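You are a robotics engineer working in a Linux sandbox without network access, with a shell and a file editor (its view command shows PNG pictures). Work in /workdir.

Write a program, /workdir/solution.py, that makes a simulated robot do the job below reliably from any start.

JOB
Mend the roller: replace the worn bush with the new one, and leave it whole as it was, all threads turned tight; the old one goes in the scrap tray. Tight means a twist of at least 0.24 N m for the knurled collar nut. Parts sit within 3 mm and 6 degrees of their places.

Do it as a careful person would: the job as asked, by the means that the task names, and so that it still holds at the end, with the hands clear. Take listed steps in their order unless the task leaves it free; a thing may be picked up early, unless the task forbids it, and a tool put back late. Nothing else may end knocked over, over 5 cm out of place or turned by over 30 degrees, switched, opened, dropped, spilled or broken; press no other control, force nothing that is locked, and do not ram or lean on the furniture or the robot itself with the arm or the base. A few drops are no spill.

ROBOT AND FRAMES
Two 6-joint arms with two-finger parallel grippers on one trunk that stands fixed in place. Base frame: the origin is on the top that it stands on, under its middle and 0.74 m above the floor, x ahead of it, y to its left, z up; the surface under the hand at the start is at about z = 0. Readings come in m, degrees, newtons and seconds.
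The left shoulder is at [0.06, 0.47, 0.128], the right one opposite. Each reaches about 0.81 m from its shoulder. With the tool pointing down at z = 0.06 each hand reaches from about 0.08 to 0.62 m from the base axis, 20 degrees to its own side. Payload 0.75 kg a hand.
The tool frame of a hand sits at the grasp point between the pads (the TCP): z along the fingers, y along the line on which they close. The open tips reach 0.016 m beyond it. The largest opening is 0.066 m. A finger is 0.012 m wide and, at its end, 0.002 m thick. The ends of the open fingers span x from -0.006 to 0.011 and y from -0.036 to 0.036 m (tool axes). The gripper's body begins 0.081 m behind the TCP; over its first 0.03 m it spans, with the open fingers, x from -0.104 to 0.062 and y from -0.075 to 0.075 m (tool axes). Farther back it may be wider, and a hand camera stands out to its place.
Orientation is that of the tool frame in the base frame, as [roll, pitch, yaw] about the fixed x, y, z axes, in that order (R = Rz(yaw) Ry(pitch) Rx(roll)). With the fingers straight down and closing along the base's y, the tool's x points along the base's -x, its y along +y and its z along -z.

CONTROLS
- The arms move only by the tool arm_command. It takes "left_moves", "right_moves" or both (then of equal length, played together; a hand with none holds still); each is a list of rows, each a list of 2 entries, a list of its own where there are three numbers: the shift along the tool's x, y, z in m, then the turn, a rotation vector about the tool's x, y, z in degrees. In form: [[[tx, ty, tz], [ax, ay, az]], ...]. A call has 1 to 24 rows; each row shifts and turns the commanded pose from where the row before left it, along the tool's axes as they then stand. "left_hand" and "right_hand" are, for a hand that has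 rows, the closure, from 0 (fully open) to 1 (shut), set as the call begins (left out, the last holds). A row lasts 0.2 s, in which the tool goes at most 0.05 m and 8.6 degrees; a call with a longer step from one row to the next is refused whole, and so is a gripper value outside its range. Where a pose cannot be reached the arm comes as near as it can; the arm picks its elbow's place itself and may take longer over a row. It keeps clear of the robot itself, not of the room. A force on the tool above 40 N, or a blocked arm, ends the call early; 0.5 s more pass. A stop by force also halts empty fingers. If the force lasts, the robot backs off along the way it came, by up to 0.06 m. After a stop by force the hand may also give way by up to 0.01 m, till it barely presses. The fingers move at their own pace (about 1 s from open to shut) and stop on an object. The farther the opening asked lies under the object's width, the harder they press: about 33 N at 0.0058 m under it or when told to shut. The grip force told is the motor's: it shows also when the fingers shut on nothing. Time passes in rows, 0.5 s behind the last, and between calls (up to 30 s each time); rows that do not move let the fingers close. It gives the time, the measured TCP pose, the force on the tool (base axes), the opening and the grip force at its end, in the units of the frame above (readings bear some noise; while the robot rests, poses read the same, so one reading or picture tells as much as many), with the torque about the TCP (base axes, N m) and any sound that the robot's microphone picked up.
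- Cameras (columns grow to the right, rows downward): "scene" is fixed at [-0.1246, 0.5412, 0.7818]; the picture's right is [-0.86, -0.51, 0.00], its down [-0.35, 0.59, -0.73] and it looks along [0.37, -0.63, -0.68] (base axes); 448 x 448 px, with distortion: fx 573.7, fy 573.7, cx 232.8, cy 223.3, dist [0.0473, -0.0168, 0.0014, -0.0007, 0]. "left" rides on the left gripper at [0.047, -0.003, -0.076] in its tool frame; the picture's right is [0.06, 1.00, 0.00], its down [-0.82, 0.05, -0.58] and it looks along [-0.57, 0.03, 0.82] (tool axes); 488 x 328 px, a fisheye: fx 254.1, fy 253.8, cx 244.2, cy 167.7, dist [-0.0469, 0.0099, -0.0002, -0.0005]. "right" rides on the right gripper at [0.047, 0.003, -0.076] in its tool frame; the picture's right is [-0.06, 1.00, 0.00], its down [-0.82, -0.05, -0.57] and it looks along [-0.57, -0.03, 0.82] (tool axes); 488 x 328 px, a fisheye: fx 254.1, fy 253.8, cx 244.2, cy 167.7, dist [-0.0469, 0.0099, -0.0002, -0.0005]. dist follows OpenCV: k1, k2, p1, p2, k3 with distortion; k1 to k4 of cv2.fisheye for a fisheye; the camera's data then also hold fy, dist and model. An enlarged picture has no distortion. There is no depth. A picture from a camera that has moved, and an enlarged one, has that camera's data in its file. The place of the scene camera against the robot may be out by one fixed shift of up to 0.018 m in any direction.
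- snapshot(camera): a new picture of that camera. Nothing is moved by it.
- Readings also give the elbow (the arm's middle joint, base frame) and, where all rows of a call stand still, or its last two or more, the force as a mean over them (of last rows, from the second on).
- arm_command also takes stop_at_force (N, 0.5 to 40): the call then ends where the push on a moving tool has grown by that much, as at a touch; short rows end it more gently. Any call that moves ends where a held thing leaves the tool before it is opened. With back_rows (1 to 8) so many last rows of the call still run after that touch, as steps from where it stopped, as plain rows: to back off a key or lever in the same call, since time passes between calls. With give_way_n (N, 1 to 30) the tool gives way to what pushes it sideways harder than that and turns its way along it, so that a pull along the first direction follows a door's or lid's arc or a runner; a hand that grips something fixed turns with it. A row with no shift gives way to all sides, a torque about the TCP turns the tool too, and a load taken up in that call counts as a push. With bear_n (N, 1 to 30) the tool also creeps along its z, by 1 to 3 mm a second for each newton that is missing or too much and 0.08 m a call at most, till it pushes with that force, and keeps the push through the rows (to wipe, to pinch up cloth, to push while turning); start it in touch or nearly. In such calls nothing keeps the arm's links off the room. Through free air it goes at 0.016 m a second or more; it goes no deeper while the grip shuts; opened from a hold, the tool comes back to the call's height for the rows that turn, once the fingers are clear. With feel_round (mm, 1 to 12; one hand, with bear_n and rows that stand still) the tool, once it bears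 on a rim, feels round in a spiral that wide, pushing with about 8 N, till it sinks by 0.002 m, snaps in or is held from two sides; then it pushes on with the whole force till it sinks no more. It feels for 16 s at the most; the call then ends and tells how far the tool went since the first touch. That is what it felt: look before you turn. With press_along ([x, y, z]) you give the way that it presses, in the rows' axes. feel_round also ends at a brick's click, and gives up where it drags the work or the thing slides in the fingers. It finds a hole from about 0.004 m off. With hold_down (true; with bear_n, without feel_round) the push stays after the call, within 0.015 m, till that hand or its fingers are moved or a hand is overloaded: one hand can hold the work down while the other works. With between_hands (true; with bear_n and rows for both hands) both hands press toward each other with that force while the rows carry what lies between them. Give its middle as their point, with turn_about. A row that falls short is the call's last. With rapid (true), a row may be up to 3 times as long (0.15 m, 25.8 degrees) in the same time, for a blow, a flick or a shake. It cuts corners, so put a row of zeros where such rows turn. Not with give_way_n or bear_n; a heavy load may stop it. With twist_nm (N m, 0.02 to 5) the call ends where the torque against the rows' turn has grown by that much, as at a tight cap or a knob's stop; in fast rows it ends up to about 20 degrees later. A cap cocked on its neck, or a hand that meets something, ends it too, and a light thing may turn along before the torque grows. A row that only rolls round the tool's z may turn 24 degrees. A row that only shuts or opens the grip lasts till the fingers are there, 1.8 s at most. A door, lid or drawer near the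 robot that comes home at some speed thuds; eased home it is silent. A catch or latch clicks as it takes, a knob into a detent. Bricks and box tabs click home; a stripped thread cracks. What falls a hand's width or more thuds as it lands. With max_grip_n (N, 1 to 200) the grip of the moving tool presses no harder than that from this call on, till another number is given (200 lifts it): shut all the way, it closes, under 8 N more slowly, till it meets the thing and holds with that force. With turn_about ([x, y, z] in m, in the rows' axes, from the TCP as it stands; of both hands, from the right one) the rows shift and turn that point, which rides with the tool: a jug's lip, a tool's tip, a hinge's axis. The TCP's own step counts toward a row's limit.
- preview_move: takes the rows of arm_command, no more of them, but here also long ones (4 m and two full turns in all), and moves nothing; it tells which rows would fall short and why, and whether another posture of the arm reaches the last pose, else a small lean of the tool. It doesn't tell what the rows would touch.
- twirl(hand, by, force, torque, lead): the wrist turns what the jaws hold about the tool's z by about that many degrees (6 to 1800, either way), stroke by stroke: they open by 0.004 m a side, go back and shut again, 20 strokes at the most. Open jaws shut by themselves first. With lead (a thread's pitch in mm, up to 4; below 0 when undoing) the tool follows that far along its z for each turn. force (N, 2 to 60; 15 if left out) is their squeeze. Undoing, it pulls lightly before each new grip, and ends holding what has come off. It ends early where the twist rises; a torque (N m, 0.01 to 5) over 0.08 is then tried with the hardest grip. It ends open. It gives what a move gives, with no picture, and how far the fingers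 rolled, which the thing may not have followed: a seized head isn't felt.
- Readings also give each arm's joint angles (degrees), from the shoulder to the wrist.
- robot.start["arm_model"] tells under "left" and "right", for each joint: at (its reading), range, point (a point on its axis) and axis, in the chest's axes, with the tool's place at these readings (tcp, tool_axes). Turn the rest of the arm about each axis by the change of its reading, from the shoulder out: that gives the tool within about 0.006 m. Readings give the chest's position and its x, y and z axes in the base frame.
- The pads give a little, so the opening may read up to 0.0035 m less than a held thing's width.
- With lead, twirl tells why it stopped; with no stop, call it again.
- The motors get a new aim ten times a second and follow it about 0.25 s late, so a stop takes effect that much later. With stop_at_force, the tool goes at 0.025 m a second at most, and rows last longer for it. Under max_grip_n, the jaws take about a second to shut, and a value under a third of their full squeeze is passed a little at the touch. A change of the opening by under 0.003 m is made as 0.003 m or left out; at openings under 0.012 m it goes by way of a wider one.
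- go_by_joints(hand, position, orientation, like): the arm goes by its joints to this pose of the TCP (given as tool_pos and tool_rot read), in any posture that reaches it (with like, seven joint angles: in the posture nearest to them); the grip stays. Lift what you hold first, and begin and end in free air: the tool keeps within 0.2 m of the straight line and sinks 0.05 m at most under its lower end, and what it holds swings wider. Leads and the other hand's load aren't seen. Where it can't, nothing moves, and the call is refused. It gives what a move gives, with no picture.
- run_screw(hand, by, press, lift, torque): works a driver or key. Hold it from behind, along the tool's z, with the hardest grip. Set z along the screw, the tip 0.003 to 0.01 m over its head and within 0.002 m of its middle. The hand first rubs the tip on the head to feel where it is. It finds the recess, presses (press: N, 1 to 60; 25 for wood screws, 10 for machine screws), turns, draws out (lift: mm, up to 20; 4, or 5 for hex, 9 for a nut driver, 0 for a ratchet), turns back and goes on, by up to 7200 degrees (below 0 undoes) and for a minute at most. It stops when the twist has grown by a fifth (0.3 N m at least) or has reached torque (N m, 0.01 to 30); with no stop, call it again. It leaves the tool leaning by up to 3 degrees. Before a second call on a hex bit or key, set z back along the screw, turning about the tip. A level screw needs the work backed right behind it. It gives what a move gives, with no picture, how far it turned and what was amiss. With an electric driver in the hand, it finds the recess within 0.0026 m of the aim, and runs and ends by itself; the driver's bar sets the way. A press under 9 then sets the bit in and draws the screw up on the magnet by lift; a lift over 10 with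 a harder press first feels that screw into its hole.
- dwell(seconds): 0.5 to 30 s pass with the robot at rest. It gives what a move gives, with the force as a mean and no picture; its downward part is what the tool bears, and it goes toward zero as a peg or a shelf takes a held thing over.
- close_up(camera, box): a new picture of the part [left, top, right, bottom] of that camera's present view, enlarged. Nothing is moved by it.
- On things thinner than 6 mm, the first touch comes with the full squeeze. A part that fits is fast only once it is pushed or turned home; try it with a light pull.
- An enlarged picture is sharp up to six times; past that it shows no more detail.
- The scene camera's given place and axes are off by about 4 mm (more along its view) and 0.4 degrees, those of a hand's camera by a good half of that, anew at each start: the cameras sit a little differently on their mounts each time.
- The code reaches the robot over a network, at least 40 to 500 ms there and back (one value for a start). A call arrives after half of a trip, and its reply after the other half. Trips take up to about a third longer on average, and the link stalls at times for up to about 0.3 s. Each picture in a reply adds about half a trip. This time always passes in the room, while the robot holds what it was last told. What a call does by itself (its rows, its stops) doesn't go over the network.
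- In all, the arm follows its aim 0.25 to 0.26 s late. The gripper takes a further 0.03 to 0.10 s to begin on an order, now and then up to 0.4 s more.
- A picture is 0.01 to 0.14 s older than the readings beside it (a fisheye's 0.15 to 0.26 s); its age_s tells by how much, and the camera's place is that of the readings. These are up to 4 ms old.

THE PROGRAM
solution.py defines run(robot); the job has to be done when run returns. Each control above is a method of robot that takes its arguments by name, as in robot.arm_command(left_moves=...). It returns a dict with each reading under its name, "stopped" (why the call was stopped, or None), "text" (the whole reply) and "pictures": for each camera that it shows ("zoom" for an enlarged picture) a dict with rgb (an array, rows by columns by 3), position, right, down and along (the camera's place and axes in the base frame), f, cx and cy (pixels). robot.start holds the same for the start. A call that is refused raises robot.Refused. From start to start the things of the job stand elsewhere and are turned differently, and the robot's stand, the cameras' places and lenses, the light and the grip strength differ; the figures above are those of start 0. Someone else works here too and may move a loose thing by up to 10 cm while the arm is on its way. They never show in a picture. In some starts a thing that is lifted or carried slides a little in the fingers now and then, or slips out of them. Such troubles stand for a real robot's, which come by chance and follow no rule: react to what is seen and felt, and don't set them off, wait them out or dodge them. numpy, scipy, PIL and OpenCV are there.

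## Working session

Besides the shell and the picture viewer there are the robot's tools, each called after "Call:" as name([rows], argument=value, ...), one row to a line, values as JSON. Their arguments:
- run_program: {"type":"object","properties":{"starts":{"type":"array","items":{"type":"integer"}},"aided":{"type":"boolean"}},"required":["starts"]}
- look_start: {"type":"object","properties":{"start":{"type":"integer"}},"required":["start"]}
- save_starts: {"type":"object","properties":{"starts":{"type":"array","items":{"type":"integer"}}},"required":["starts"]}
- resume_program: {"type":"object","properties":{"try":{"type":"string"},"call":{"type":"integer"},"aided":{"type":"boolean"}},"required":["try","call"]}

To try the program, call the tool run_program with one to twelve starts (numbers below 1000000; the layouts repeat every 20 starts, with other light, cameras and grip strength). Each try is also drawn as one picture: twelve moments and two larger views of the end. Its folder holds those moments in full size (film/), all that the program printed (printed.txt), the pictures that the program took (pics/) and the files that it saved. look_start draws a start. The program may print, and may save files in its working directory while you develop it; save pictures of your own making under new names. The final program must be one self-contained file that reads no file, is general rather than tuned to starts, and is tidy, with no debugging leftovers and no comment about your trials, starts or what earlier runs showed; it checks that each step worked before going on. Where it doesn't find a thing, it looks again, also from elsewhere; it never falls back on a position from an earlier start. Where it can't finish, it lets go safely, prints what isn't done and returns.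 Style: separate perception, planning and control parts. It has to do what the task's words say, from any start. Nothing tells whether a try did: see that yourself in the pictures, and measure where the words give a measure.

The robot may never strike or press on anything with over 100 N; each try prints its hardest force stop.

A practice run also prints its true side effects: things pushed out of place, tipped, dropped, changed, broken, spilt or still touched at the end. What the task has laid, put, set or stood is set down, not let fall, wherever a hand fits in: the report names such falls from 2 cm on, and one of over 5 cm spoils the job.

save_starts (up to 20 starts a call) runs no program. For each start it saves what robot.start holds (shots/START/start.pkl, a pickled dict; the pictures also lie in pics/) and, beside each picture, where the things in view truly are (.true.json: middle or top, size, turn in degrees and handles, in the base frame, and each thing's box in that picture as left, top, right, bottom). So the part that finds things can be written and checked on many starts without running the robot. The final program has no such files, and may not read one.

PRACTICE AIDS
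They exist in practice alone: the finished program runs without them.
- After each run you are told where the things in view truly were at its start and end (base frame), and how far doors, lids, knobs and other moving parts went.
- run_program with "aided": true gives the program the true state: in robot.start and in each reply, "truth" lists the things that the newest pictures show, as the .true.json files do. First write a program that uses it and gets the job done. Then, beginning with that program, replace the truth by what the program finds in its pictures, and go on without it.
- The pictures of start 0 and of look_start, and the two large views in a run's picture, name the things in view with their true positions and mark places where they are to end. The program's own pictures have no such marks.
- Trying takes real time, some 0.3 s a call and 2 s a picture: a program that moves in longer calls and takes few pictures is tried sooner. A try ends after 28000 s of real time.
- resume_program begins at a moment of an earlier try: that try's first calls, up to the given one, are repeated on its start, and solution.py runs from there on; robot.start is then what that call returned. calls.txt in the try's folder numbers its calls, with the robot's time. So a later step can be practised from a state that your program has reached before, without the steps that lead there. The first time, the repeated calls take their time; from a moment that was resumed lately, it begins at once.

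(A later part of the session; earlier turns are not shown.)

```bash
cd /workdir; cat src/d_plan.py
```

```text
# ---------------------------------------------------------------------------------------------
# Planning
# ---------------------------------------------------------------------------------------------

HOVER = 0.055
TILTS = (-55 * DEG, 40 * DEG)  # how far the hand can tilt, back and forth, with its fingers at the table


def from_cylinder(points, centre, radius, top):
    return np.maximum(distance(points, centre) - radius, points[..., 2] - top)


def from_box(points, frame, half, top):
    local = apply(inv(frame), points)
    return np.maximum(np.max(np.abs(local[..., :2]) - half, -1), local[..., 2] - top)


def from_rod(points, a, b, radius):
    along = np.clip((points - a) @ (b - a) / ((b - a) @ (b - a)), 0, 1)
    return np.linalg.norm(points - a - along[..., None] * (b - a), axis=-1) - radius


def hand_points(opening):
    """Points over the outside of the fingers, the gripper's body and the wrist, in the tool frame."""
    fingers = [(x, 500 * opening + y, z) for xs, ys, z in (((-2, 9), (1, 3), 16), ((-7, 12), (1, 11), 0), ((-14, 16), (3, 20), -20),
                                                           ((-22, 22), (5, 42), -45)) for x in xs for y in ys]
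    body = [(x, y, z) for z in (-81, -111, -150) for x, y in ((-104, 0), (-104, 30), (-75, 50), (-45, 75), (0, 75), (40, 75),
                                                              (55, 45), (66, 15), (0, 0), (-50, 0), (0, 40), (40, 0))]
    wrist = [(x, 30, z) for x in (-30, 30) for z in (-190, -230)]
    half = np.array(fingers + body + wrist) / 1000
    return np.vstack([half, half * [1, -1, 1]])


def endwise(held):
    """Whether a part at this pose in the tool frame has its ends between the fingers."""
    return abs(held[1, 2]) > 0.7


def between_pads(part, held):
    """Whether the fingers can be holding a part that is at this pose in the tool frame."""
    return from_rod(PAD, *apply(held, [0 * UP, part.height * UP]), 0.012 + part.radius * endwise(held)) < 0


def opening_for(part, held=np.eye(4)):
    return min((part.height if endwise(held) else part.width) + 0.024, WIDEST)


def between(a, b, t, spin):
    """The pose a share t of the way from a to b, turning by spin about the vertical."""
    rest = gap(pose(turn(UP * spin) @ a[:3, :3], a[:3, 3]), b)
    return nudged(pose(turn(UP * spin * t) @ a[:3, :3], a[:3, 3]), rest * t)


def upright(T):
    """The same pose of the tool, but with the fingers straight down."""
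    return pose(facing(heading(T)), T[:3, 3])


def above(T, height):
    """The tool's pose, raised so that its lowest point is no lower than the height."""
    return raised(T, max(0.0, height - apply(T, hand_points(WIDEST))[:, 2].min()))


def holding(part, place, yaw, tilt=0.0):
    """The tool's pose for gripping a part that rests at this pose."""
    if tilt == 0 and place[2, 2] > 0.9:
        return pose(facing(yaw), place[:3, 3]) @ pose(p=[-part.hold[0], 0, -part.hold[1]])
    by_the_ends = endwise(inv(pose(facing(yaw))) @ place)
    waist = apply(place, UP * (part.height / 2 if by_the_ends else max(part.height / 2, part.hold[1] - 0.006)))
    return above(pose(facing(yaw, tilt), waist) @ pose(p=-PAD), part.extent(place)[0] + 0.0025)


def righting(part, held):
    """The tilt of the hand that has the held part upright."""
    x, _, z = part.turned_up(held, -UP)[:3, 2]
    return np.pi / 2 if endwise(held) else np.arctan2(x, -z)


def setting_tilt(part, held):
    """The tilt of the hand for setting a held part down: upright if that can be done and matters, else as it will rest."""
    if endwise(held):
        return 0.0
    tilts = wrap(righting(part, held) + np.array([0, part.lying, -part.lying, np.pi]))
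    if part is WORN_BUSH:
        return min(tilts, key=abs)
    return np.clip(next(tilt for tilt in tilts if TILTS[0] - 14 * DEG < tilt < TILTS[1] + 14 * DEG), *TILTS)


def still_toppled(part, held):
    """How far from upright a held part is when it has been set down, if that matters."""
    return 0.0 if part is WORN_BUSH else abs(wrap(righting(part, held) - setting_tilt(part, held)))


def setting(part, held, spot, yaw):
    """The tool's pose that has the held part resting on the spot."""
    R = facing(yaw, setting_tilt(part, held))
    return part.resting(spot, R @ held[:3, :3]) @ inv(held)


def threading(part, held, foot, yaw):
    """The tool's pose that has the held part truly upright, with its foot there."""
    held = part.turned_up(held, -UP)
    R = facing(yaw) @ turn(np.cross(held[:3, 2], -UP))
    return pose(R, foot - R @ held[:3, 3])


class Bench:
    """What rests where on the table and on the roller's pin, and the room that is left between."""

    def __init__(self, roller, shoulders):
        self.roller, self.shoulders = roller, shoulders
        self.stack = {part: raised(roller, part.seat) for part in AS_FOUND}
        self.places = {}
        self.tray = self.leaflet = None
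        self.mast = np.zeros(3)
        self.unusable = []

    def on_pin(self, height):
        return self.roller[:3, 3] + UP * height

    def stack_solids(self):
        return [(SHANK_RADIUS, SHANK_TOP), (0.005, PIN_TOP)] + [(part.radius, part.extent(place)[1]) for part, place in self.stack.items()]

    def cylinders(self):
        """The round things that are known, as (x, y, radius, low, high)."""
        solids = [(apply(self.roller, [0, DISC_Y, 0]), DISC_RADIUS, PLATE_TOP, DISC_TOP),
                  (apply(self.roller, [0, DIE_Y, 0]), DIE_RADIUS, DISC_TOP, DIE_TOP),
                  (apply(self.roller, [0, DIE_Y, 0]), 0.011, DIE_TOP, DIE_TOP + 0.009), (self.mast, 0.05, 0, 0.115)]
        solids += [(self.on_pin(0), radius, DISC_TOP, top) for radius, top in self.stack_solids()]
        solids += [(part.middle(place), part.footprint(place), *part.extent(place)) for part, place in self.places.items()]
        solids += [(shoulder, 0.11, 0, 0.03) for shoulder in self.shoulders]
        return np.array([(*centre[:2], *sizes) for centre, *sizes in solids])

    def solids(self):
        """The corners of the plate and of the round things."""
        round_things = [np.vstack([ring([x, y, z], radius, 36, ANY).points for z in heights]) for x, y, radius, *heights in self.cylinders()]
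        return [apply(self.roller, PLATE_CORNERS)] + round_things

    def in_tray(self, point):
        return self.tray is not None and from_box(point, self.tray, TRAY_HALF, TRAY_RIM) < 0

    def ground(self, points):
        """The height of the surface under each point."""
        flat, disc, die = points * [1, 1, 0], apply(self.roller, [0, DISC_Y, 0]), apply(self.roller, [0, DIE_Y, 0])
        on_plate = from_box(flat, pose(self.roller[:3, :3], disc), (PLATE_HALF, PLATE_Y[1] - DISC_Y), 1) < 0
        return np.select([distance(flat, die) < DIE_RADIUS, distance(flat, disc) < DISC_RADIUS, on_plate, self.in_tray(flat)],
                         [DIE_TOP, DISC_TOP, PLATE_TOP, TRAY_FLOOR], 0.0)

    def on_ground(self, point):
        return np.array([*point[:2], self.ground(point)])

    def from_edge(self, points):
        """How far in from the table's edge each point is."""
        return np.min(TOP_HALF - np.abs(apply(inv(self.roller), points)[..., :2]), -1)

    def from_roller(self, points):
        return np.min([from_box(points, self.roller @ pose(p=[0, DISC_Y, 0]), (PLATE_HALF, PLATE_Y[1] - DISC_Y), PLATE_TOP),
                       from_cylinder(points, apply(self.roller, [0, DISC_Y, 0]), DISC_RADIUS, DISC_TOP),
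                       from_cylinder(points, apply(self.roller, [0, DIE_Y, 0]), DIE_RADIUS, DIE_TOP),
                       from_cylinder(points, apply(self.roller, [0, DIE_Y, 0]), 0.012, DIE_TOP + 0.009)], 0)

    def from_robot(self, points):
        gaps = [from_cylinder(points, self.mast, 0.058, 0.05), from_cylinder(points, self.mast, 0.046, 0.115),
                from_rod(points, self.mast + [-0.01, 0, 0.11], self.mast + [-0.22, 0, 0.7], 0.03)]
        for shoulder in self.shoulders:
            gaps += [from_cylinder(points, shoulder, 0.115, 0.03), from_cylinder(points, shoulder, 0.065, 0.2),
                     from_box(points, pose(p=shoulder * [1, 1, 0] - [0.12, 0, 0]), (0.1, 0.06), 0.07)]
        return np.min(gaps, 0)

    def from_leaflet(self, points):
        if self.leaflet is None:
            return np.ones(points.shape[:-1])
        x, y, z = np.moveaxis(apply(inv(self.leaflet), points), -1, 0)
        face = z * np.sin(LEAFLET_LEAN) - x * np.cos(LEAFLET_LEAN) - 0.008
        return np.max([face, np.abs(y) - LEAFLET_HALF - 0.015, z - LEAFLET_TOP, x - 0.22], 0)

    def room(self, points, ignore=()):
        """How far each point is from the nearest thing, leaving out the parts, "pin" or "tray" named."""
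        wall = TOP_HALF[0] - apply(inv(self.roller), points)[..., 0]
        gaps = [wall, self.from_roller(points), self.from_robot(points), self.from_leaflet(points)]
        gaps += [from_cylinder(points, part.middle(place), part.footprint(place), part.extent(place)[1])
                 for part, place in self.places.items() if part not in ignore]
        if "pin" not in ignore:
            gaps += [from_cylinder(points, self.roller[:3, 3], *solid) for solid in self.stack_solids()]
        if self.tray is not None and "tray" not in ignore:
            walls = from_box(points, self.tray, np.add(TRAY_HALF, 0.005), TRAY_RIM)
            gaps.append(np.maximum(walls, -from_box(points, self.tray, np.subtract(TRAY_HALF, 0.008), 1)))
        return np.min(gaps, 0)

    def clearance(self, poses, points, ignore=()):
        """The least room round points that ride with the tool, for each pose."""
        poses = np.array(poses)
        return self.room(np.einsum("nij,mj->nmi", poses[:, :3, :3], points) + poses[:, None, :3, 3], ignore).min(1)

    def best_pose(self, chain, poses, costs, opening, ignore):
        """Of these poses, the cheapest that the hand can come down to with room to spare, and that room."""
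        there, *over = (self.clearance([raised(T, z) for T in poses], hand_points(opening), ignore) for z in (0, 0.012, 0.035, 0.06))
        room = np.where(there < 0, there - 0.01, np.minimum(np.min(over, 0), there + 0.008))
        for i in np.argsort(costs - np.minimum(room, 0.015)):
            if chain.reaches(poses[i]) and chain.reaches(upright(raised(poses[i], HOVER))):
                return poses[i], room[i]
        return None, -np.inf

    def best_heading(self, chain, tool_at, opening, ignore, liked=0.0):
        """The pose tool_at(yaw) with room to spare whose heading is nearest the liked one, and that room."""
        turns = np.arange(-180, 180, 15) * DEG
        return self.best_pose(chain, [tool_at(liked + angle) for angle in turns], 0.002 * np.abs(turns), opening, ignore)

    def best_grasp(self, chain, part, place, across=0.0):
        """The best grasp of a part at this pose, and its room; a toppled part is taken at a tilt that lets the hand stand it up."""
        stays = place[2, 2] > 0.9 or part is WORN_BUSH
        yaws = np.arange(-180, 180, 15) * DEG if lean(place) < 0.15 else np.arctan2(*place[1::-1, 2]) + across + np.array([0, np.pi])
        poses, costs = [], []
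        for tilt in np.array([0, -15, 15, -30, 30, 40, -45, -55]) * DEG:
            for yaw in yaws:
                poses.append(holding(part, place, yaw, tilt))
                left = still_toppled(part, inv(poses[-1]) @ place)
                costs.append(0.001 * abs(wrap(yaw)) + (0.02 if stays else 0.002) * abs(tilt) + 0.01 * left)
        return self.best_pose(chain, poses, np.array(costs), opening_for(part, inv(poses[0]) @ place), [part])

    def grasp(self, chain, part):
        """How to take a loose part; one that lies close along something else is taken by its ends."""
        place = self.places[part]
        grasp, room = self.best_grasp(chain, part, place)
        if room < -0.012 and lean(place) > 0.9:
            grasp, room = max((grasp, room), self.best_grasp(chain, part, place, np.pi / 2), key=lambda choice: choice[1])
        if room < -0.018:
            raise Trouble(f"the hand has no room to take the {part.name}")
        return grasp

    def free_spots(self, part, chains, near, avoid=(), wanted=0.05):
        """Spots for a part that each of the arms reaches, those with the wanted room and near a point first."""
        spots = TABLE[::2, ::2].reshape(-1, 3)
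        room = np.where(self.ground(spots) > 0, 0, self.room(spots, [part]))
        for other in [place[:3, 3] for p, place in self.places.items() if p is not part] + self.unusable + list(avoid):
            room = np.minimum(room, distance(spots, other) - 0.035)
        cost = distance(spots, near) + 8 * np.maximum(wanted - room, 0)
        cost += 4 * np.maximum(0.09 - self.from_robot(spots), 0) + 4 * np.maximum(0.1 - self.from_leaflet(spots), 0)
        usable = (room > part.radius + 0.008) & (self.from_edge(spots) > 0.08)
        for chain in chains:
            usable &= (chain.spare_reach(spots + UP * 0.09) > 0) & (distance(spots, chain.shoulder) > 0.19)
        return spots[usable][np.argsort(cost[usable])]

    def parking(self, chain, part, held, taker, near, avoid=()):
        """The spot and the heading at which an arm is to set a held part down for the taker to take it up again.

        A part that the arm cannot yet stand up goes where its next grasp will right it further.
        """
        left = still_toppled(part, held)
        plain = abs(setting_tilt(part, held)) < 20 * DEG and left < 45 * DEG
        for spot in self.free_spots(part, [chain, taker], near, avoid, 0.05 if plain else 0.09)[:400 if plain else None:1 if plain else 5]:
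            liked = 0.0 if plain else chain.bearing(spot) + np.pi / 2 * (not endwise(held))
            T, room = self.best_heading(chain, lambda yaw: setting(part, held, spot, yaw), WIDEST, [part], liked)
            if room > 0.01:
                grasp, room = self.best_grasp(taker, part, T @ held)
                if room > 0.01 and (taker is not chain or still_toppled(part, inv(grasp) @ T @ held) < max(left - 45 * DEG, 20 * DEG)):
                    return spot, heading(T)
        raise Trouble(f"there is no room to set the {part.name} down")

    def lookout(self, chain, target, yaw, height, points, aside=0.0):
        """A pose with room round it from which the hand's camera sees the target, that far to one side."""
        yaw = chain.bearing(target) + np.clip(wrap(yaw - chain.bearing(target)), -135 * DEG, 135 * DEG)
        spots = target * [1, 1, 0] + grid((-0.21, 0.21), (-0.21, 0.21), 0.03) @ turn(-UP * yaw) + UP * height
        spots = np.array([chain.within_reach(spot) for spot in spots])
        poses = [pose(facing(yaw), spot) for spot in spots]
        ahead, left, _ = ((spots - target) @ turn(UP * yaw)).T
        cost = np.hypot(2 * ahead, np.abs(left) - aside) + 30 * np.maximum(0.025 - self.clearance(poses, points), 0)
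        cost += 10 * (distance(spots, chain.shoulder) < 0.2) + 10 * ~np.array([chain.reaches(T) for T in poses])
        return poses[np.argmin(cost + 0.05 * distance(spots, chain.shoulder))]

    def way(self, chain, start, goal, points):
        """Poses by which the hand, with these points riding on it, gets from start to goal with room to spare."""
        def cost(stops):
            samples = [between(a, b, t, chain.spin(a, b)) for a, b in zip([start] + stops, stops) for t in np.linspace(0, 1, 10)]
            steps = np.linalg.norm(np.diff([T[:3, 3] for T in samples], axis=0), axis=1) + 0.002
            room = np.minimum(self.clearance(samples, points), [apply(T, points)[:, 2].min() - 0.025 for T in samples])
            room = np.minimum(room, [distance(T[:3, 3], chain.shoulder) - 0.14 for T in samples])
            round_the_back = np.abs(np.diff([chain.bearing(T[:3, 3]) for T in samples])).max() > np.pi
            return np.sum(steps * (1 + (np.maximum(0.025 - room[1:], 0) / 0.005) ** 2)) + 1000 * round_the_back

        options = [[goal]]
        for height in (0.1, 0.14, 0.17, 0.2, 0.25, 0.31):
            first, last = (chain.moved(T, [*T[:2, 3], max(height, T[2, 3])]) for T in (start, goal))
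            options.append([first, last, goal])
            options += [[first, chain.moved(T, [x, (start[1, 3] + goal[1, 3]) / 2, height]), last, goal]
                        for x in (0.16, 0.22) for T in (start, goal)]
            bearings = np.linspace(chain.bearing(start[:3, 3]), chain.bearing(goal[:3, 3]), 4)
            drawn_in = [chain.shoulder * [1, 1, 0] + [0.24 * np.cos(a), 0.24 * np.sin(a), height] for a in bearings]
            options.append([first] + [chain.moved(first, spot) for spot in drawn_in] + [last, goal])
        return min(options, key=cost)

    def stroke(self, chain):
        """The widest range of headings through which the hand can turn the nut."""
        yaws = np.arange(-155, 156, 10) * DEG + chain.bearing(self.roller[:3, 3])
        poses = [holding(NUT, raised(self.roller, NUT.seat), yaw) for yaw in yaws]
        room = self.clearance(poses, hand_points(NUT.width + 0.016), ["pin"])
        runs = [(i, j) for i in range(len(yaws)) for j in range(i + 6, min(i + 25, len(yaws)))]
        i, j = max(runs, key=lambda run: min(room[run[0]:run[1] + 1].min(), 0.02) + 0.0005 * (run[1] - run[0])
                   + 1e-5 * np.cos(yaws[run[1]]))
        return yaws[i], yaws[j]
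```

```bash
cd /workdir; cat src/e_arm.py
```

```text
# ---------------------------------------------------------------------------------------------
# Control
# ---------------------------------------------------------------------------------------------

STILL = [[0, 0, 0], [0, 0, 0]]
MOST_ROLL, MOST_SWING = 157 * DEG, 165 * DEG


class Slip(Trouble):
    """A hand has lost what it held."""

    def __init__(self, arm, part):
        super().__init__(f"the {part.name} slipped from the {arm.side} hand")
        self.part, self.near = part, (arm.pose[:3, 3] + arm.came_from) / 2


class Chain:
    """An arm's kinematics."""

    def __init__(self, start, side):
        model = start["arm_model"][side]
        chest = pose(from_axes(start["chest axes"]), start["chest position"])
        self.live = [i for i, axis in enumerate(model["axis"]) if np.linalg.norm(axis) > 0.5]
        self.at = np.radians(model["at"])[self.live]
        self.limits = np.radians(model["range"])[self.live]
        self.axes = unit(np.array(model["axis"])[self.live] @ chest[:3, :3].T)
        self.points = apply(chest, np.array(model["point"])[self.live])
        self.tool_at = chest @ pose(from_axes(model["tool_axes"]), model["tcp"])
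        self.shoulder, elbow, wrist = self.points[[1, 2, 4]]
        self.span = np.linalg.norm(elbow - self.shoulder) + np.linalg.norm(wrist - elbow) - 0.025
        upper, fore = unit([elbow - self.shoulder, wrist - elbow])
        self.straight_elbow = self.at[2] - np.arctan2(np.cross(upper, fore) @ self.axes[2], upper @ fore)
        self.hand_length = np.linalg.norm(self.tool_at[:3, 3] - wrist)
        self.roll_sense = -np.sign(self.axes[5] @ self.tool_at[:3, 2])

    def bearing(self, position):
        return np.arctan2(*(position - self.shoulder)[1::-1])

    def roll(self, T):
        """How far the wrist is turned from the middle of its range, with the hand pointing down at T."""
        return wrap(heading(T) - self.bearing(T[:3, 3]))

    def spin(self, a, b):
        """The turn about the vertical that takes the hand from a to b within its wrist's range."""
        return self.roll(b) - self.roll(a) + wrap(self.bearing(b[:3, 3]) - self.bearing(a[:3, 3]))

    def moved(self, T, position):
        """The pose within reach that is nearest the position and has the wrist as it is at T."""
        position = self.within_reach(np.array(position))
        return pose(turn(UP * (self.bearing(position) - self.bearing(T[:3, 3]))) @ T[:3, :3], position)

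    def spare_reach(self, positions):
        """How much farther the arm could comfortably stretch, with the fingers pointing down."""
        return self.span - np.linalg.norm(positions + UP * self.hand_length - self.shoulder, axis=-1)

    def within_reach(self, position):
        """The position, drawn in toward the shoulder's upright axis as far as needed."""
        out = (position - self.shoulder) * [1, 1, 0]
        rise = position[2] + self.hand_length - self.shoulder[2]
        return position - unit(out) * max(np.linalg.norm(out) - np.sqrt(self.span**2 - rise**2), 0)

    def allows(self, q, margin=0.0):
        return np.all((q > self.limits[:, 0] + margin) & (q < self.limits[:, 1] - margin))

    def reaches(self, T):
        """Whether the hand gets to T with the joints well within their ranges and the wrist well bent."""
        if lean(T) < 0.1:
            return abs(self.roll(T)) <= MOST_ROLL and abs(self.bearing(T[:3, 3])) <= MOST_SWING
        swing = self.bearing(T[:3, 3]) * self.axes[0, 2]
        q = self.joints(T, np.array([swing, 20 * DEG, 90 * DEG, 0, 70 * DEG, self.roll(T) * self.roll_sense]))
        return np.abs(gap(self.tool(q), T)).max() < 1e-4 and self.allows(q, 12 * DEG) and q[2] > 25 * DEG and q[4] > 25 * DEG

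    def frames(self, q):
        """The tool's pose and each joint's axis and point at the joint angles q."""
        T, axes, points = np.eye(4), [], []
        for axis, point, angle in zip(self.axes, self.points, q - self.at):
            axes.append(T[:3, :3] @ axis)
            points.append(apply(T, point))
            R = turn(axis * angle)
            T = T @ pose(R, point - R @ point)
        return T @ self.tool_at, np.array(axes), np.array(points)

    def tool(self, q):
        return self.frames(q)[0]

    def joints(self, T, q):
        """The joint angles near q that put the tool at T, or as near to it as they can."""
        q = np.r_[q[:2], max(q[2], self.straight_elbow + 5 * DEG), q[3:]]
        for _ in range(40):
            now, axes, points = self.frames(q)
            miss = gap(now, T)
            if np.abs(miss).max() < 1e-6:
                break
            J = np.c_[np.cross(axes, now[:3, 3] - points), axes].T
            step = np.linalg.solve(J.T @ J + 1e-5 * np.eye(6), J.T @ miss)
            q = q + step * min(1.0, 0.4 / max(np.abs(step).max(), 1e-9))
        return q


class Calibration:
    """Where a hand truly is at given joint readings, learned from its sightings of the roller.

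    A Kalman filter holds joint offsets, a shift of the arm's base, a nudge of the camera's mount,
    and a local error that fades with the distance from the last sighting.
    """

    LOCAL = np.r_[[0.001] * 3, [0.25 * DEG] * 3]
    SPREAD = np.r_[[3 * DEG] * 6, 0.012, 0.012, 0.004, [0.5 * DEG] * 3, [0.0003] * 3, [0.15 * DEG] * 3, LOCAL]

    def __init__(self, chain, mount):
        self.chain, self.mount = chain, mount
        self.x, self.cover = np.zeros(24), np.diag(self.SPREAD**2)
        self.sighted_at, self.sightings = None, 0

    def fade(self, q):
        if self.sighted_at is None:
            return 0.0
        return np.exp(-np.linalg.norm((q - self.sighted_at) * [2.5, 2.5, 2.5, 1, 1, 0.6]))

    def base(self, x):
        shoulder = pose(p=self.chain.shoulder)
        return nudged(shoulder, x[6:12]) @ inv(shoulder)

    def tool(self, q, x=None):
        x = self.x if x is None else x
        return nudged(self.base(x) @ self.chain.tool(q + x[:6]), x[18:] * self.fade(q))

    def eye(self, x=None):
        """The camera's pose in the tool frame."""
        return nudged(self.mount, (self.x if x is None else x)[12:18])

    def camera(self, q, x=None):
        return self.tool(q, x) @ self.eye(x)

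    def joints(self, T, q):
        for _ in range(2):
            plain = inv(self.base(self.x)) @ nudged(T, -self.x[18:] * self.fade(q))
            q = self.chain.joints(plain, q + self.x[:6]) - self.x[:6]
        return q

    def expect(self, q):
        """Move the filter on to q; gives the camera's pose and how it hangs on the parameters."""
        keep = np.r_[np.ones(18), np.full(6, 0.97 * self.fade(q))]
        self.x, self.sighted_at = self.x * keep, q
        self.cover = self.cover * np.outer(keep, keep) + np.diag((1 - keep**2) * self.SPREAD**2)
        camera = self.camera(q)
        return camera, np.array([gap(camera, self.camera(q, self.x + 1e-6 * e)) / 1e-6 for e in np.eye(24)]).T

    def learn(self, q, slopes, camera, cover):
        """Take in that the camera is at this pose, with this remaining covariance."""
        before = slopes @ self.cover @ slopes.T
        gain = self.cover @ slopes.T @ np.linalg.inv(before)
        for _ in range(4):
            self.x = self.x + gain @ gap(self.camera(q), camera)
        self.cover = self.cover - gain @ (before - cover) @ gain.T
        self.sightings += 1


class Arm:
    """Moves one hand to true poses, making up for the play that friction gives each joint."""

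    def __init__(self, robot, side):
        self.robot, self.side = robot, side
        self.chain = Chain(robot.start, side)
        self.take(robot.start)
        self.aim = self.q
        self.play = np.ones(6)
        self.doubt = np.tile(np.diag([(0.4 * DEG) ** 2, 0.3**2]), (6, 1, 1))
        self.given_mount = inv(self.read) @ View(robot.start["pictures"][side]).given
        self.calibration = Calibration(self.chain, self.given_mount)
        self.part = self.held = None
        self.rest_pose = pose(facing(0), self.chain.shoulder * [1, 0.9, 0] + [0.19, 0, 0.33])
        self.came_from, self.sounds = self.pose[:3, 3], ""

    def take(self, reply):
        self.reply = reply
        reading = lambda name: np.array(reply[f"{self.side}_{name}"], float)
        self.read = pose(Rotation.from_euler("xyz", reading("tool_rot"), degrees=True).as_matrix(), reading("tool_pos"))
        self.q = self.chain.joints(self.read, np.radians(reading("joint angles"))[self.chain.live])
        self.opening, self.force, self.twist = float(reading("opening")), reading("wrist_force"), reading("torque")[2]

    @property
    def pose(self):
        return self.calibration.tool(self.q)

    def points(self):
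        """Points over the hand and what it holds, in the tool frame."""
        return np.vstack([hand_points(self.opening)] + ([] if self.part is None else [apply(self.held, self.part.hull())]))

    def band(self, q):
        """How far each joint usually trails its aim."""
        reach = np.linalg.norm((self.chain.tool(q)[:3, 3] - self.chain.shoulder)[:2])
        return np.array([0.18, 0.2 + 2.0 * reach, 0.42, 0.2, 0.26, 0.2]) * DEG

    def play_rows(self, rows, aim, grip=None, **options):
        """Send rows that end at the joint aim; tells whether all of them ran."""
        options[f"{self.side}_moves"], self.came_from = rows, self.pose[:3, 3]
        if grip is not None:
            options[f"{self.side}_hand"] = float(np.clip(1 - grip / WIDEST, 0, 1))
        try:
            self.take(self.robot.arm_command(**options))
        except self.robot.Refused as refusal:
            raise Trouble(f"a move of the {self.side} arm was refused: {refusal}") from refusal
        self.aim = aim
        self.sounds += str(self.reply.get("heard", ""))
        if self.reply["stopped"]:
            self.forget_aim()
        if self.part is not None and ("left the tool" in str(self.reply["stopped"]) or not self.grips(self.part, self.held)):
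            part, self.part = self.part, None
            raise Slip(self, part)
        return not self.reply["stopped"]

    def send(self, aims, **options):
        """Pass through these joint aims, in rows and calls no longer than the robot takes."""
        step = lambda a, b: gap(np.eye(4), inv(self.chain.tool(a)) @ self.chain.tool(b))
        stops = [self.aim]
        for a, b in zip([self.aim] + aims, aims):
            count = int(np.linalg.norm(step(a, b).reshape(2, 3) / [[0.045], [8 * DEG]], axis=1).max()) + 1
            stops += [a + (b - a) * k / count for k in range(1, count + 1)]
        rows = [(step(a, b).reshape(2, 3) / [[1], [DEG]]).tolist() for a, b in zip(stops, stops[1:])]
        return all(self.play_rows(rows[i:i + 24], stops[i + len(rows[i:i + 24])], **options) for i in range(0, len(rows), 24))

    def roll(self, angle, step=20 * DEG, **options):
        """Turn the wrist alone, anticlockwise as seen from above; tells whether it turned all the way."""
        calls = int(np.ceil(abs(angle) / step / 23))
        count = int(np.ceil(abs(angle) / step / calls))
        rows = [[[0, 0, 0], [0, 0, -angle / calls / count / DEG]]] * count + [STILL]
        return all(self.play_rows(rows, self.aim + np.eye(6)[5] * self.chain.roll_sense * angle / calls, **options) for _ in range(calls))

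    def grips(self, part, held):
        least, most = (part.height, part.height) if endwise(held) else (part.width, 2 * part.radius)
        return least - 0.005 < self.opening < most + 0.003

    def forget_aim(self):
        self.aim = self.q
        self.doubt[:, 0, 0] += (0.5 * DEG) ** 2

    def route(self, T, pace):
        """Joint angles along the straight way to T."""
        start = self.pose
        spin = self.chain.spin(start, T)
        rest = gap(pose(turn(UP * spin) @ start[:3, :3], start[:3, 3]), T)
        count = int(np.ceil(max(np.linalg.norm(rest[:3]) / pace, (abs(spin) + np.linalg.norm(rest[3:])) / (6.5 * DEG), 1)))
        way = [self.q]
        for t in np.arange(1, count + 1) / count:
            way.append(self.calibration.joints(between(start, T, t, spin), way[-1]))
        return way

    def follow(self, way, free=True, **options):
        """Lead each joint along the way by its play, and learn that play from where the joint ends."""
        band = self.band(way[-1])
        lead, sense, aims = self.aim - way[0], np.zeros(6), []
        for before, q in zip(way, way[1:]):
            moving = np.abs(q - before) > 0.05 * DEG / (len(way) - 1)
            sense = np.where(moving, np.sign(q - before), sense)
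            lead = np.where(moving, sense * self.play * self.band(q), lead)
            if not aims:
                aims.append(before + np.where(moving, 0.8 * lead, lead))
            aims.append(q + lead)
        rest = way[-1] + np.where(sense == 0, lead, 0.3 * lead)
        if not self.send(aims + [aims[-1]] * 2 + [rest], **options):
            return False
        self.doubt[:, 0, 0] += (0.05 * DEG + 0.03 * np.abs(way[-1] - way[0]).max()) ** 2
        self.doubt[:, 1, 1] += 0.03**2
        if free:
            slope = np.c_[np.abs(sense), sense * band]
            spread = np.einsum("jab,jb->ja", self.doubt, slope)
            gain = spread / (np.sum(slope * spread, 1) + (0.05 * DEG) ** 2)[:, None]
            self.doubt -= gain[:, :, None] * spread[:, None, :]
            shift, growth = gain.T * (way[-1] - self.q)
            self.aim, self.play = self.aim - shift, np.clip(self.play + growth, 0.3, 2.0)
        return True

    def go(self, T, pace=0.03, free=True, **options):
        """One straight move to T. Unless it is meant to be free of contact, it tells whether it ran to its end."""
        for _ in range(8):
            way = self.route(T, pace)
            if not self.chain.allows(way[-1]):
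                raise Trouble(f"a pose is out of the {self.side} arm's range")
            ran = self.follow(way[:20], free, **options)
            if free and not ran:
                raise Trouble(f"the {self.side} arm was stopped on its way")
            if self.miss(self.calibration.tool(way[:20][-1])) > 0.06 and ran:
                self.forget_aim()
                raise Trouble(f"the {self.side} arm did not follow")
            if len(way) <= 20 or not ran:
                break
        return ran

    def miss(self, T):
        error = gap(self.pose, T)
        return np.linalg.norm(error[:3]) + 0.04 * np.linalg.norm(error[3:])

    def settle(self, T, within=0.001, tries=6, **options):
        """Go to T and correct till the hand is that near to it."""
        for _ in range(tries):
            if self.miss(T) < within:
                break
            self.go(T, **options)
        if self.miss(T) > within + 0.006:
            raise Trouble(f"something is in the way of the {self.side} hand")

    @property
    def give(self):
        """How far the arm yields to about 10 N from below."""
        return np.clip(0.04 * distance(self.pose[:3, 3], self.chain.shoulder) ** 2, 0.002, 0.0065)

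    def touch_down(self, T, deepest):
        """Lower the hand toward T, and past it if need be, and tell whether what it holds is felt to stand."""
        if self.pose[2, 3] > T[2, 3] + 0.006:
            self.go(raised(T, 0.005), pace=0.005, free=False)
        unloaded, step = self.force[2], max(self.give / 2, 0.0015)
        for depth in np.arange(self.give / 2, deepest + 2 * self.give, step):
            before = self.pose[2, 3]
            ran = self.go(raised(T, -depth), pace=0.002, free=False)
            lag, push = self.pose[2, 3] - T[2, 3] + depth, self.force[2] - unloaded
            note("push", depth, lag, before - self.pose[2, 3], push, self.give)
            halted = before - self.pose[2, 3] < 0.4 * step and (lag > self.give or push > 5)
            if ran and (halted or push > 9 and lag > 0.3 * self.give):
                return True
        return False

    def feel_in(self):
        """Bear straight down with the held part and feel round till it sinks in."""
        self.play_rows([STILL] * 3, self.aim, bear_n=5, feel_round=3, press_along=(-UP @ self.pose[:3, :3]).tolist())
        self.forget_aim()

    def grip(self, opening):
        """Open or shut the fingers, and stop pressing on anything."""
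        self.send([self.q], grip=opening)
```

```bash
cd /workdir; sed -n 1,330p src/f_job.py
```

```text
# ---------------------------------------------------------------------------------------------
# Handling: seeing, planning and moving put together
# ---------------------------------------------------------------------------------------------

class Handler:
    """Looks about the bench, and takes loose parts up and sets them down."""

    def __init__(self, robot):
        self.robot = robot
        self.left, self.right = self.arms = [Arm(robot, side) for side in ("left", "right")]
        self.bench = self.scene_camera = self.sought = None
        self.lost, self.examined = {}, []

    # Looking

    def picture(self, camera):
        return View(self.robot.snapshot(camera=camera)["pictures"][camera])

    def look(self, arm):
        """A picture from the hand; the roller in it sharpens the arm's calibration, and a held part is measured."""
        view, calibration = self.picture(arm.side), arm.calibration
        q = arm.chain.joints(view.given @ inv(arm.given_mount), arm.q)
        first = calibration.sighted_at is None
        if first:
            calibration.mount = fit_mount(view, arm.given_mount, arm.opening)[0]
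        view.camera = calibration.eye()
        view.hide_fingers(view.camera, arm.opening)
        clear = view.clear.copy()
        if arm.part is not None:
            held, score = measure_held(view, arm.part, arm.held)
            arm.held = held if score > FAINT and between_pads(arm.part, held) else arm.held
            note("held", arm, score)
            view.hide(apply(arm.held, arm.part.hull(0.002)))
        camera, slopes = calibration.expect(q)
        freedom = np.linalg.cholesky(slopes @ calibration.cover @ slopes.T)
        solids = self.bench.stack_solids()
        fit = fit_edges(view, lambda eye: roller_edges(eye, solids), lambda x: inv(self.bench.roller) @ nudged(camera, freedom @ x),
                        np.ones(6), (12, 8, 5, 3, 2) if calibration.sightings else (30, 20, 14, 8, 5, 3, 2))
        if fit.share > 0.45 and fit.count > 25:
            calibration.learn(q, slopes, nudged(camera, freedom @ fit.x), freedom @ np.linalg.inv(fit.weight) @ freedom.T)
        view.camera, view.clear = calibration.camera(q), clear
        note("look", self, arm, view, camera, fit)
        return view

    def look_at(self, arm, target, yaw, height, aside=0.0):
        self.travel(arm, self.bench.lookout(arm.chain, target, yaw, height, arm.points(), aside))
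        return self.look(arm)

    def overview(self):
        """The fixed camera's picture, with both arms out of its way."""
        for arm in self.arms:
            self.rest(arm)
        view = self.picture("scene")
        view.camera = self.scene_camera
        return view

    def views_round(self, near):
        """Views from more and more places, beginning over the point where something was last known to be."""
        arm = self.arm_for(near, self.left)
        self.wake(arm)
        for yaw in (0, 110, -110):
            yield self.look_at(arm, near, yaw * DEG, 0.17)
        yield self.overview()
        for spot in sorted(grid((-0.15, 0.45), (-0.33, 0.33), 0.15) * [1, 1.1, 0] + [0, 0.03, 0], key=lambda p: distance(p, near)):
            if self.bench.from_leaflet(spot) > 0 and self.bench.from_edge(spot) > 0:
                arm = self.arm_for(spot, self.left if spot[1] > -0.05 else self.right)
                self.wake(arm)
                yield self.look_at(arm, spot, 0.0, 0.2)

    def wake(self, arm):
        """Let an arm that has hardly seen the roller learn where its hand is; gives the views that it took."""
        stands = [(-0.04, 0.3, 45), (0, 0.24, -60), (0, 0.22, 0), (-0.06, 0.19, 90), (0.03, 0.26, 20), (-0.03, 0.24, -30)]
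        views, side = [], np.sign(arm.chain.shoulder[1])
        for ahead, height, yaw in stands:
            if arm.calibration.sightings >= 4:
                return views
            views.append(self.look_at(arm, self.bench.on_pin(0) + [ahead, 0.04 * side, 0], -side * yaw * DEG, height))
        if arm.calibration.sightings < 2:
            raise Trouble(f"the {arm.side} hand's camera does not make out the roller")
        return views

    def survey(self):
        """Find the roller, and what else stands on the table."""
        for arm in self.arms:
            arm.go(pose(facing(0), arm.chain.within_reach(np.array([*arm.pose[:2, 3], max(0.31, arm.pose[2, 3])]))))
        for back in (0.0, 0.1, 0.2):
            for arm in self.arms:
                arm.go(arm.chain.moved(arm.rest_pose, arm.rest_pose[:3, 3] + [-back, np.sign(arm.rest_pose[1, 3]) * 1.5 * back, 0]))
            scene = self.picture("scene")
            roller, share = locate_roller(scene)
            if share > 0.4:
                break
        else:
            raise Trouble("the roller is not in sight")
        self.scene_camera = scene.camera
        self.bench = bench = Bench(roller, [arm.chain.shoulder for arm in self.arms])
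        views = [scene] + self.wake(self.left)
        bench.mast = apply(self.left.calibration.base(self.left.calibration.x), np.zeros(3)) * [1, 1, 0]
        leaflet, score = search_leaflet(views, (bench.from_roller(TABLE) > 0.01) & (TABLE[..., 0] > 0.1))
        note("leaflet", leaflet, score)
        if score > 0.3:
            bench.leaflet = leaflet
        if not self.spot_tray(views):
            self.find_tray(bench.on_pin(0) * [1, -1, 0])
        place, score = best_match(search_standing(view, NEW_BUSH, bench) for view in views)
        note("bush", place, score)
        if score > CLEAR:
            bench.places[NEW_BUSH] = place
        else:
            self.lost[NEW_BUSH] = bench.on_pin(0) - [0, 0.15, 0]

    def spot_tray(self, views):
        """Note where the tray is, if one of the views shows it."""
        bench = self.bench
        free = (bench.from_roller(TABLE) > 0.01) & (bench.from_leaflet(TABLE) > 0.02) & (bench.from_edge(TABLE) > 0)
        tray, score = best_match(search_tray(view, free, bench.tray) for view in views)
        note("tray", tray, score)
        if score > 0.45:
            bench.tray = tray
        return score > 0.45

    def find_tray(self, near):
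        if not any(self.spot_tray([view]) for view in self.views_round(near)):
            raise Trouble("the scrap tray is nowhere in sight")

    def spot(self, view, part):
        """Look for a loose part where it should be, and round about; tells whether it is still there."""
        bench = self.bench
        expected = bench.places.pop(part)
        place, score = refine_either_way(view, part, expected, 0.015)
        note("spot", part, place, score)
        if score < (CLEAR if lean(expected) < 0.15 else FAINT):
            place, score = search_standing(view, part, bench)
            note("search", part, place, score)
            if score < SURE or distance(place[:3, 3], expected[:3, 3]) > 0.2:
                self.lost[part] = part.middle(expected)
                return False
        bench.places[part] = part.turned_up(place, UP)
        return distance(part.middle(place), part.middle(expected)) < 0.012

    def examine(self, part, near):
        """Look closely, from two sides, at what may be a lost part; tells whether it is."""
        arm = self.arm_for(near, self.left)
        self.wake(arm)
        views = [self.look_at(arm, near, arm.chain.bearing(near) + yaw * DEG, near[2] + 0.1, 0.06) for yaw in (100, 0)]
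        place, score = fit_fallen(views, part, near, self.bench)
        note("examined", part, place, score)
        if score > FAINT:
            self.bench.places[part] = part.turned_up(place, UP)
        return score > FAINT

    def search(self, part, near):
        """Look for a lost part all over the table, beginning at a point; tells whether it was found."""
        for view in self.views_round(near):
            guesses = [guess for guess in search_fallen(view, part, self.bench) if guess[1] > FAINT]
            for middle, score in sorted(guesses, key=lambda guess: 0.4 * distance(guess[0], near) - guess[1])[:2]:
                note("guess", part, middle, score)
                if all(distance(middle, other) > 0.015 for other in self.examined):
                    self.examined.append(middle)
                    if self.examine(part, middle):
                        return True
        return False

    # Moving about

    def arm_for(self, point, liked):
        """The liked arm if it reaches there, or else the one that reaches best."""
        spare = lambda arm: arm.chain.spare_reach(point * [1, 1, 0] + UP * 0.09)
        return liked if spare(liked) > 0 else max(self.arms, key=spare)

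    def go_round(self, arm, goal):
        for stop in self.bench.way(arm.chain, arm.pose, goal, arm.points()) if self.bench else [goal]:
            if arm.miss(stop) > 0.003:
                arm.go(stop)

    def rest(self, arm):
        if arm.miss(arm.rest_pose) > 0.1:
            self.go_round(arm, arm.rest_pose)

    def travel(self, arm, goal):
        """Go round whatever is in the way to a pose, with the other hand out of the way."""
        self.rest(self.right if arm is self.left else self.left)
        self.go_round(arm, goal)

    def withdraw(self, arm, rise):
        """Raise the hand straight up, bring it upright and, if it is empty, open it wide."""
        arm.go(arm.chain.moved(arm.pose, arm.pose[:3, 3] + UP * rise), pace=0.01)
        if lean(arm.pose) > 0.2:
            arm.go(upright(arm.pose))
        if arm.part is None and arm.opening < WIDEST - 0.003:
            arm.grip(WIDEST)

    # Taking and setting down

    def seize(self, arm, part, place):
        """Shut the fingers on a part that is at this pose."""
        arm.grip(0)
        if not arm.grips(part, inv(arm.pose) @ place):
            raise Trouble(f"the fingers missed the {part.name}")
        arm.part, arm.held = part, inv(arm.pose) @ place
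        arm.held[1, 3] -= part.middle(arm.held)[1]

    def let_go(self, arm):
        arm.part = None
        arm.grip(min(arm.opening + 0.017, WIDEST))

    def pick_up(self, arm, part):
        """Take a loose part, unless it turns out to be somewhere else."""
        bench = self.bench
        self.wake(arm)
        self.sought = part
        grasp = bench.grasp(arm.chain, part)
        self.travel(arm, arm.chain.moved(upright(grasp), grasp[:3, 3] + UP * HOVER))
        if not self.spot(self.look(arm), part):
            return
        place, grasp = bench.places[part], bench.grasp(arm.chain, part)
        if arm.miss(upright(raised(grasp, HOVER))) > 0.025:
            self.travel(arm, upright(raised(grasp, HOVER)))
        if lean(grasp) > 0.1:
            arm.go(raised(grasp, HOVER))
        arm.settle(above(grasp, part.extent(place)[1] + 0.008), 0.002, grip=opening_for(part, inv(grasp) @ place))
        arm.go(raised(grasp, 0.002), pace=0.006)
        arm.settle(grasp, 0.001, tries=4)
        self.seize(arm, part, place)
        del bench.places[part]
        self.withdraw(arm, HOVER)

    def stand(self, arm, goal, deepest):
        """Lower the held part till it stands; goal() is the hand's pose for that, given how the part is held."""
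        if not arm.touch_down(goal(), deepest):
            self.look(arm)
            if abs(arm.pose[2, 3] - goal()[2, 3]) > 0.004:
                raise Trouble(f"the {arm.part.name} finds nothing to stand on")

    def lower_onto(self, arm, spot, yaw, deepest):
        """Stand the held part on a spot under the hand, let go and see that it stays."""
        part, bench = arm.part, self.bench
        there = lambda: setting(part, arm.held, spot, yaw)
        if lean(there()) > 0.2:
            arm.go(raised(there(), HOVER))
        arm.settle(raised(there(), 0.025), 0.003)
        self.look(arm)
        self.stand(arm, there, deepest)
        note("touch", arm.pose[2, 3] - there()[2, 3])
        place = arm.pose @ arm.held
        R = max(part.postures(), key=lambda R: abs(R[:, 2] @ place[:3, 2]) if part.reversible else R[:, 2] @ place[:3, 2])
        bench.places[part] = part.resting(bench.on_ground(part.middle(place)), R)
        self.let_go(arm)
        self.withdraw(arm, HOVER)
        self.spot(self.look(arm), part)

    def set_down(self, arm, taker, near, avoid=()):
        """Set the held part down on a bare spot near a point, where the taker can take it up again."""
        part, bench = arm.part, self.bench
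        spot, yaw = bench.parking(arm.chain, part, arm.held, taker.chain, near, avoid)
        view = self.look_at(arm, spot, yaw, 0.13, aside=0.09)
        view.hide(apply(arm.pose @ arm.held, part.hull(0.003)))
        note("bare", view, spot, part)
        if not is_bare(view, spot, part.radius + 0.012):
            bench.unusable.append(spot)
            return
        self.travel(arm, above(upright(raised(setting(part, arm.held, spot, yaw), HOVER)), HOVER))
        self.lower_onto(arm, spot, yaw, 0.012)


# ---------------------------------------------------------------------------------------------
# The job
# ---------------------------------------------------------------------------------------------

ASKED_TWIST, AIMED_TWIST = 0.24, 0.40  # N m beyond the wrist's own friction
MOST_STEPS, MOST_REPEATS = 90, 4


class Job(Handler):
    """Mends the roller, working out each next step from where the parts are."""

    def __init__(self, robot):
        super().__init__(robot)
        self.home = set()
        self.laid_in_tray = False
        self.handover = None

    # On the pin

    def pin_heading(self, part):
        at = lambda yaw: holding(part, raised(self.bench.roller, part.seat), yaw)
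        return heading(self.bench.best_heading(self.left.chain, at, opening_for(part), ["pin"])[0])

    def see_on_pin(self, view, part):
        """Note how the part sits on the pin, if the view shows it there."""
        bench = self.bench
        place, score = find_on_pin(view, part, bench.roller, part.seat - 0.002, PIN_TOP + 0.002)
        if score < SURE:
            place, score = best_match([(place, score + 0.03), recognise(view, part, raised(bench.roller, part.mouths[-1]), 0.01)])
        note("height", part, place, score)
        if score > CLEAR:
            bench.stack[part] = place
        return score > CLEAR

    def look_on_pin(self, part):
        """The height of a part's foot on the pin."""
        if not self.see_on_pin(self.look(self.left), part):
            self.bench.stack.pop(part, None)
            self.lost[part] = self.bench.on_pin(0)
            raise Trouble(f"the {part.name} is not to be seen on the pin")
        return self.bench.stack[part][2, 3]

    def reach_round(self, part, yaw):
        """Bring the open fingers round the uppermost part on the pin."""
        arm = self.left
        grasp = holding(part, self.bench.stack[part], yaw)
        clear = above(grasp, PIN_TOP + 0.02)
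        self.travel(arm, clear)
        self.look(arm)
        arm.settle(clear, 0.002, grip=opening_for(part))
        arm.go(raised(grasp, 0.004), pace=0.008)
        arm.settle(grasp, 0.0012, tries=3)

    def grip_on_pin(self, part, yaw):
        self.left.settle(holding(part, self.bench.stack[part], yaw), 0.0009, tries=4)
        self.seize(self.left, part, self.bench.stack[part])

    def lift_off(self, part):
        """Draw the held part up off the pin."""
        arm = self.left
        del self.bench.stack[part]
        self.home.discard(part)
        start = arm.pose
```

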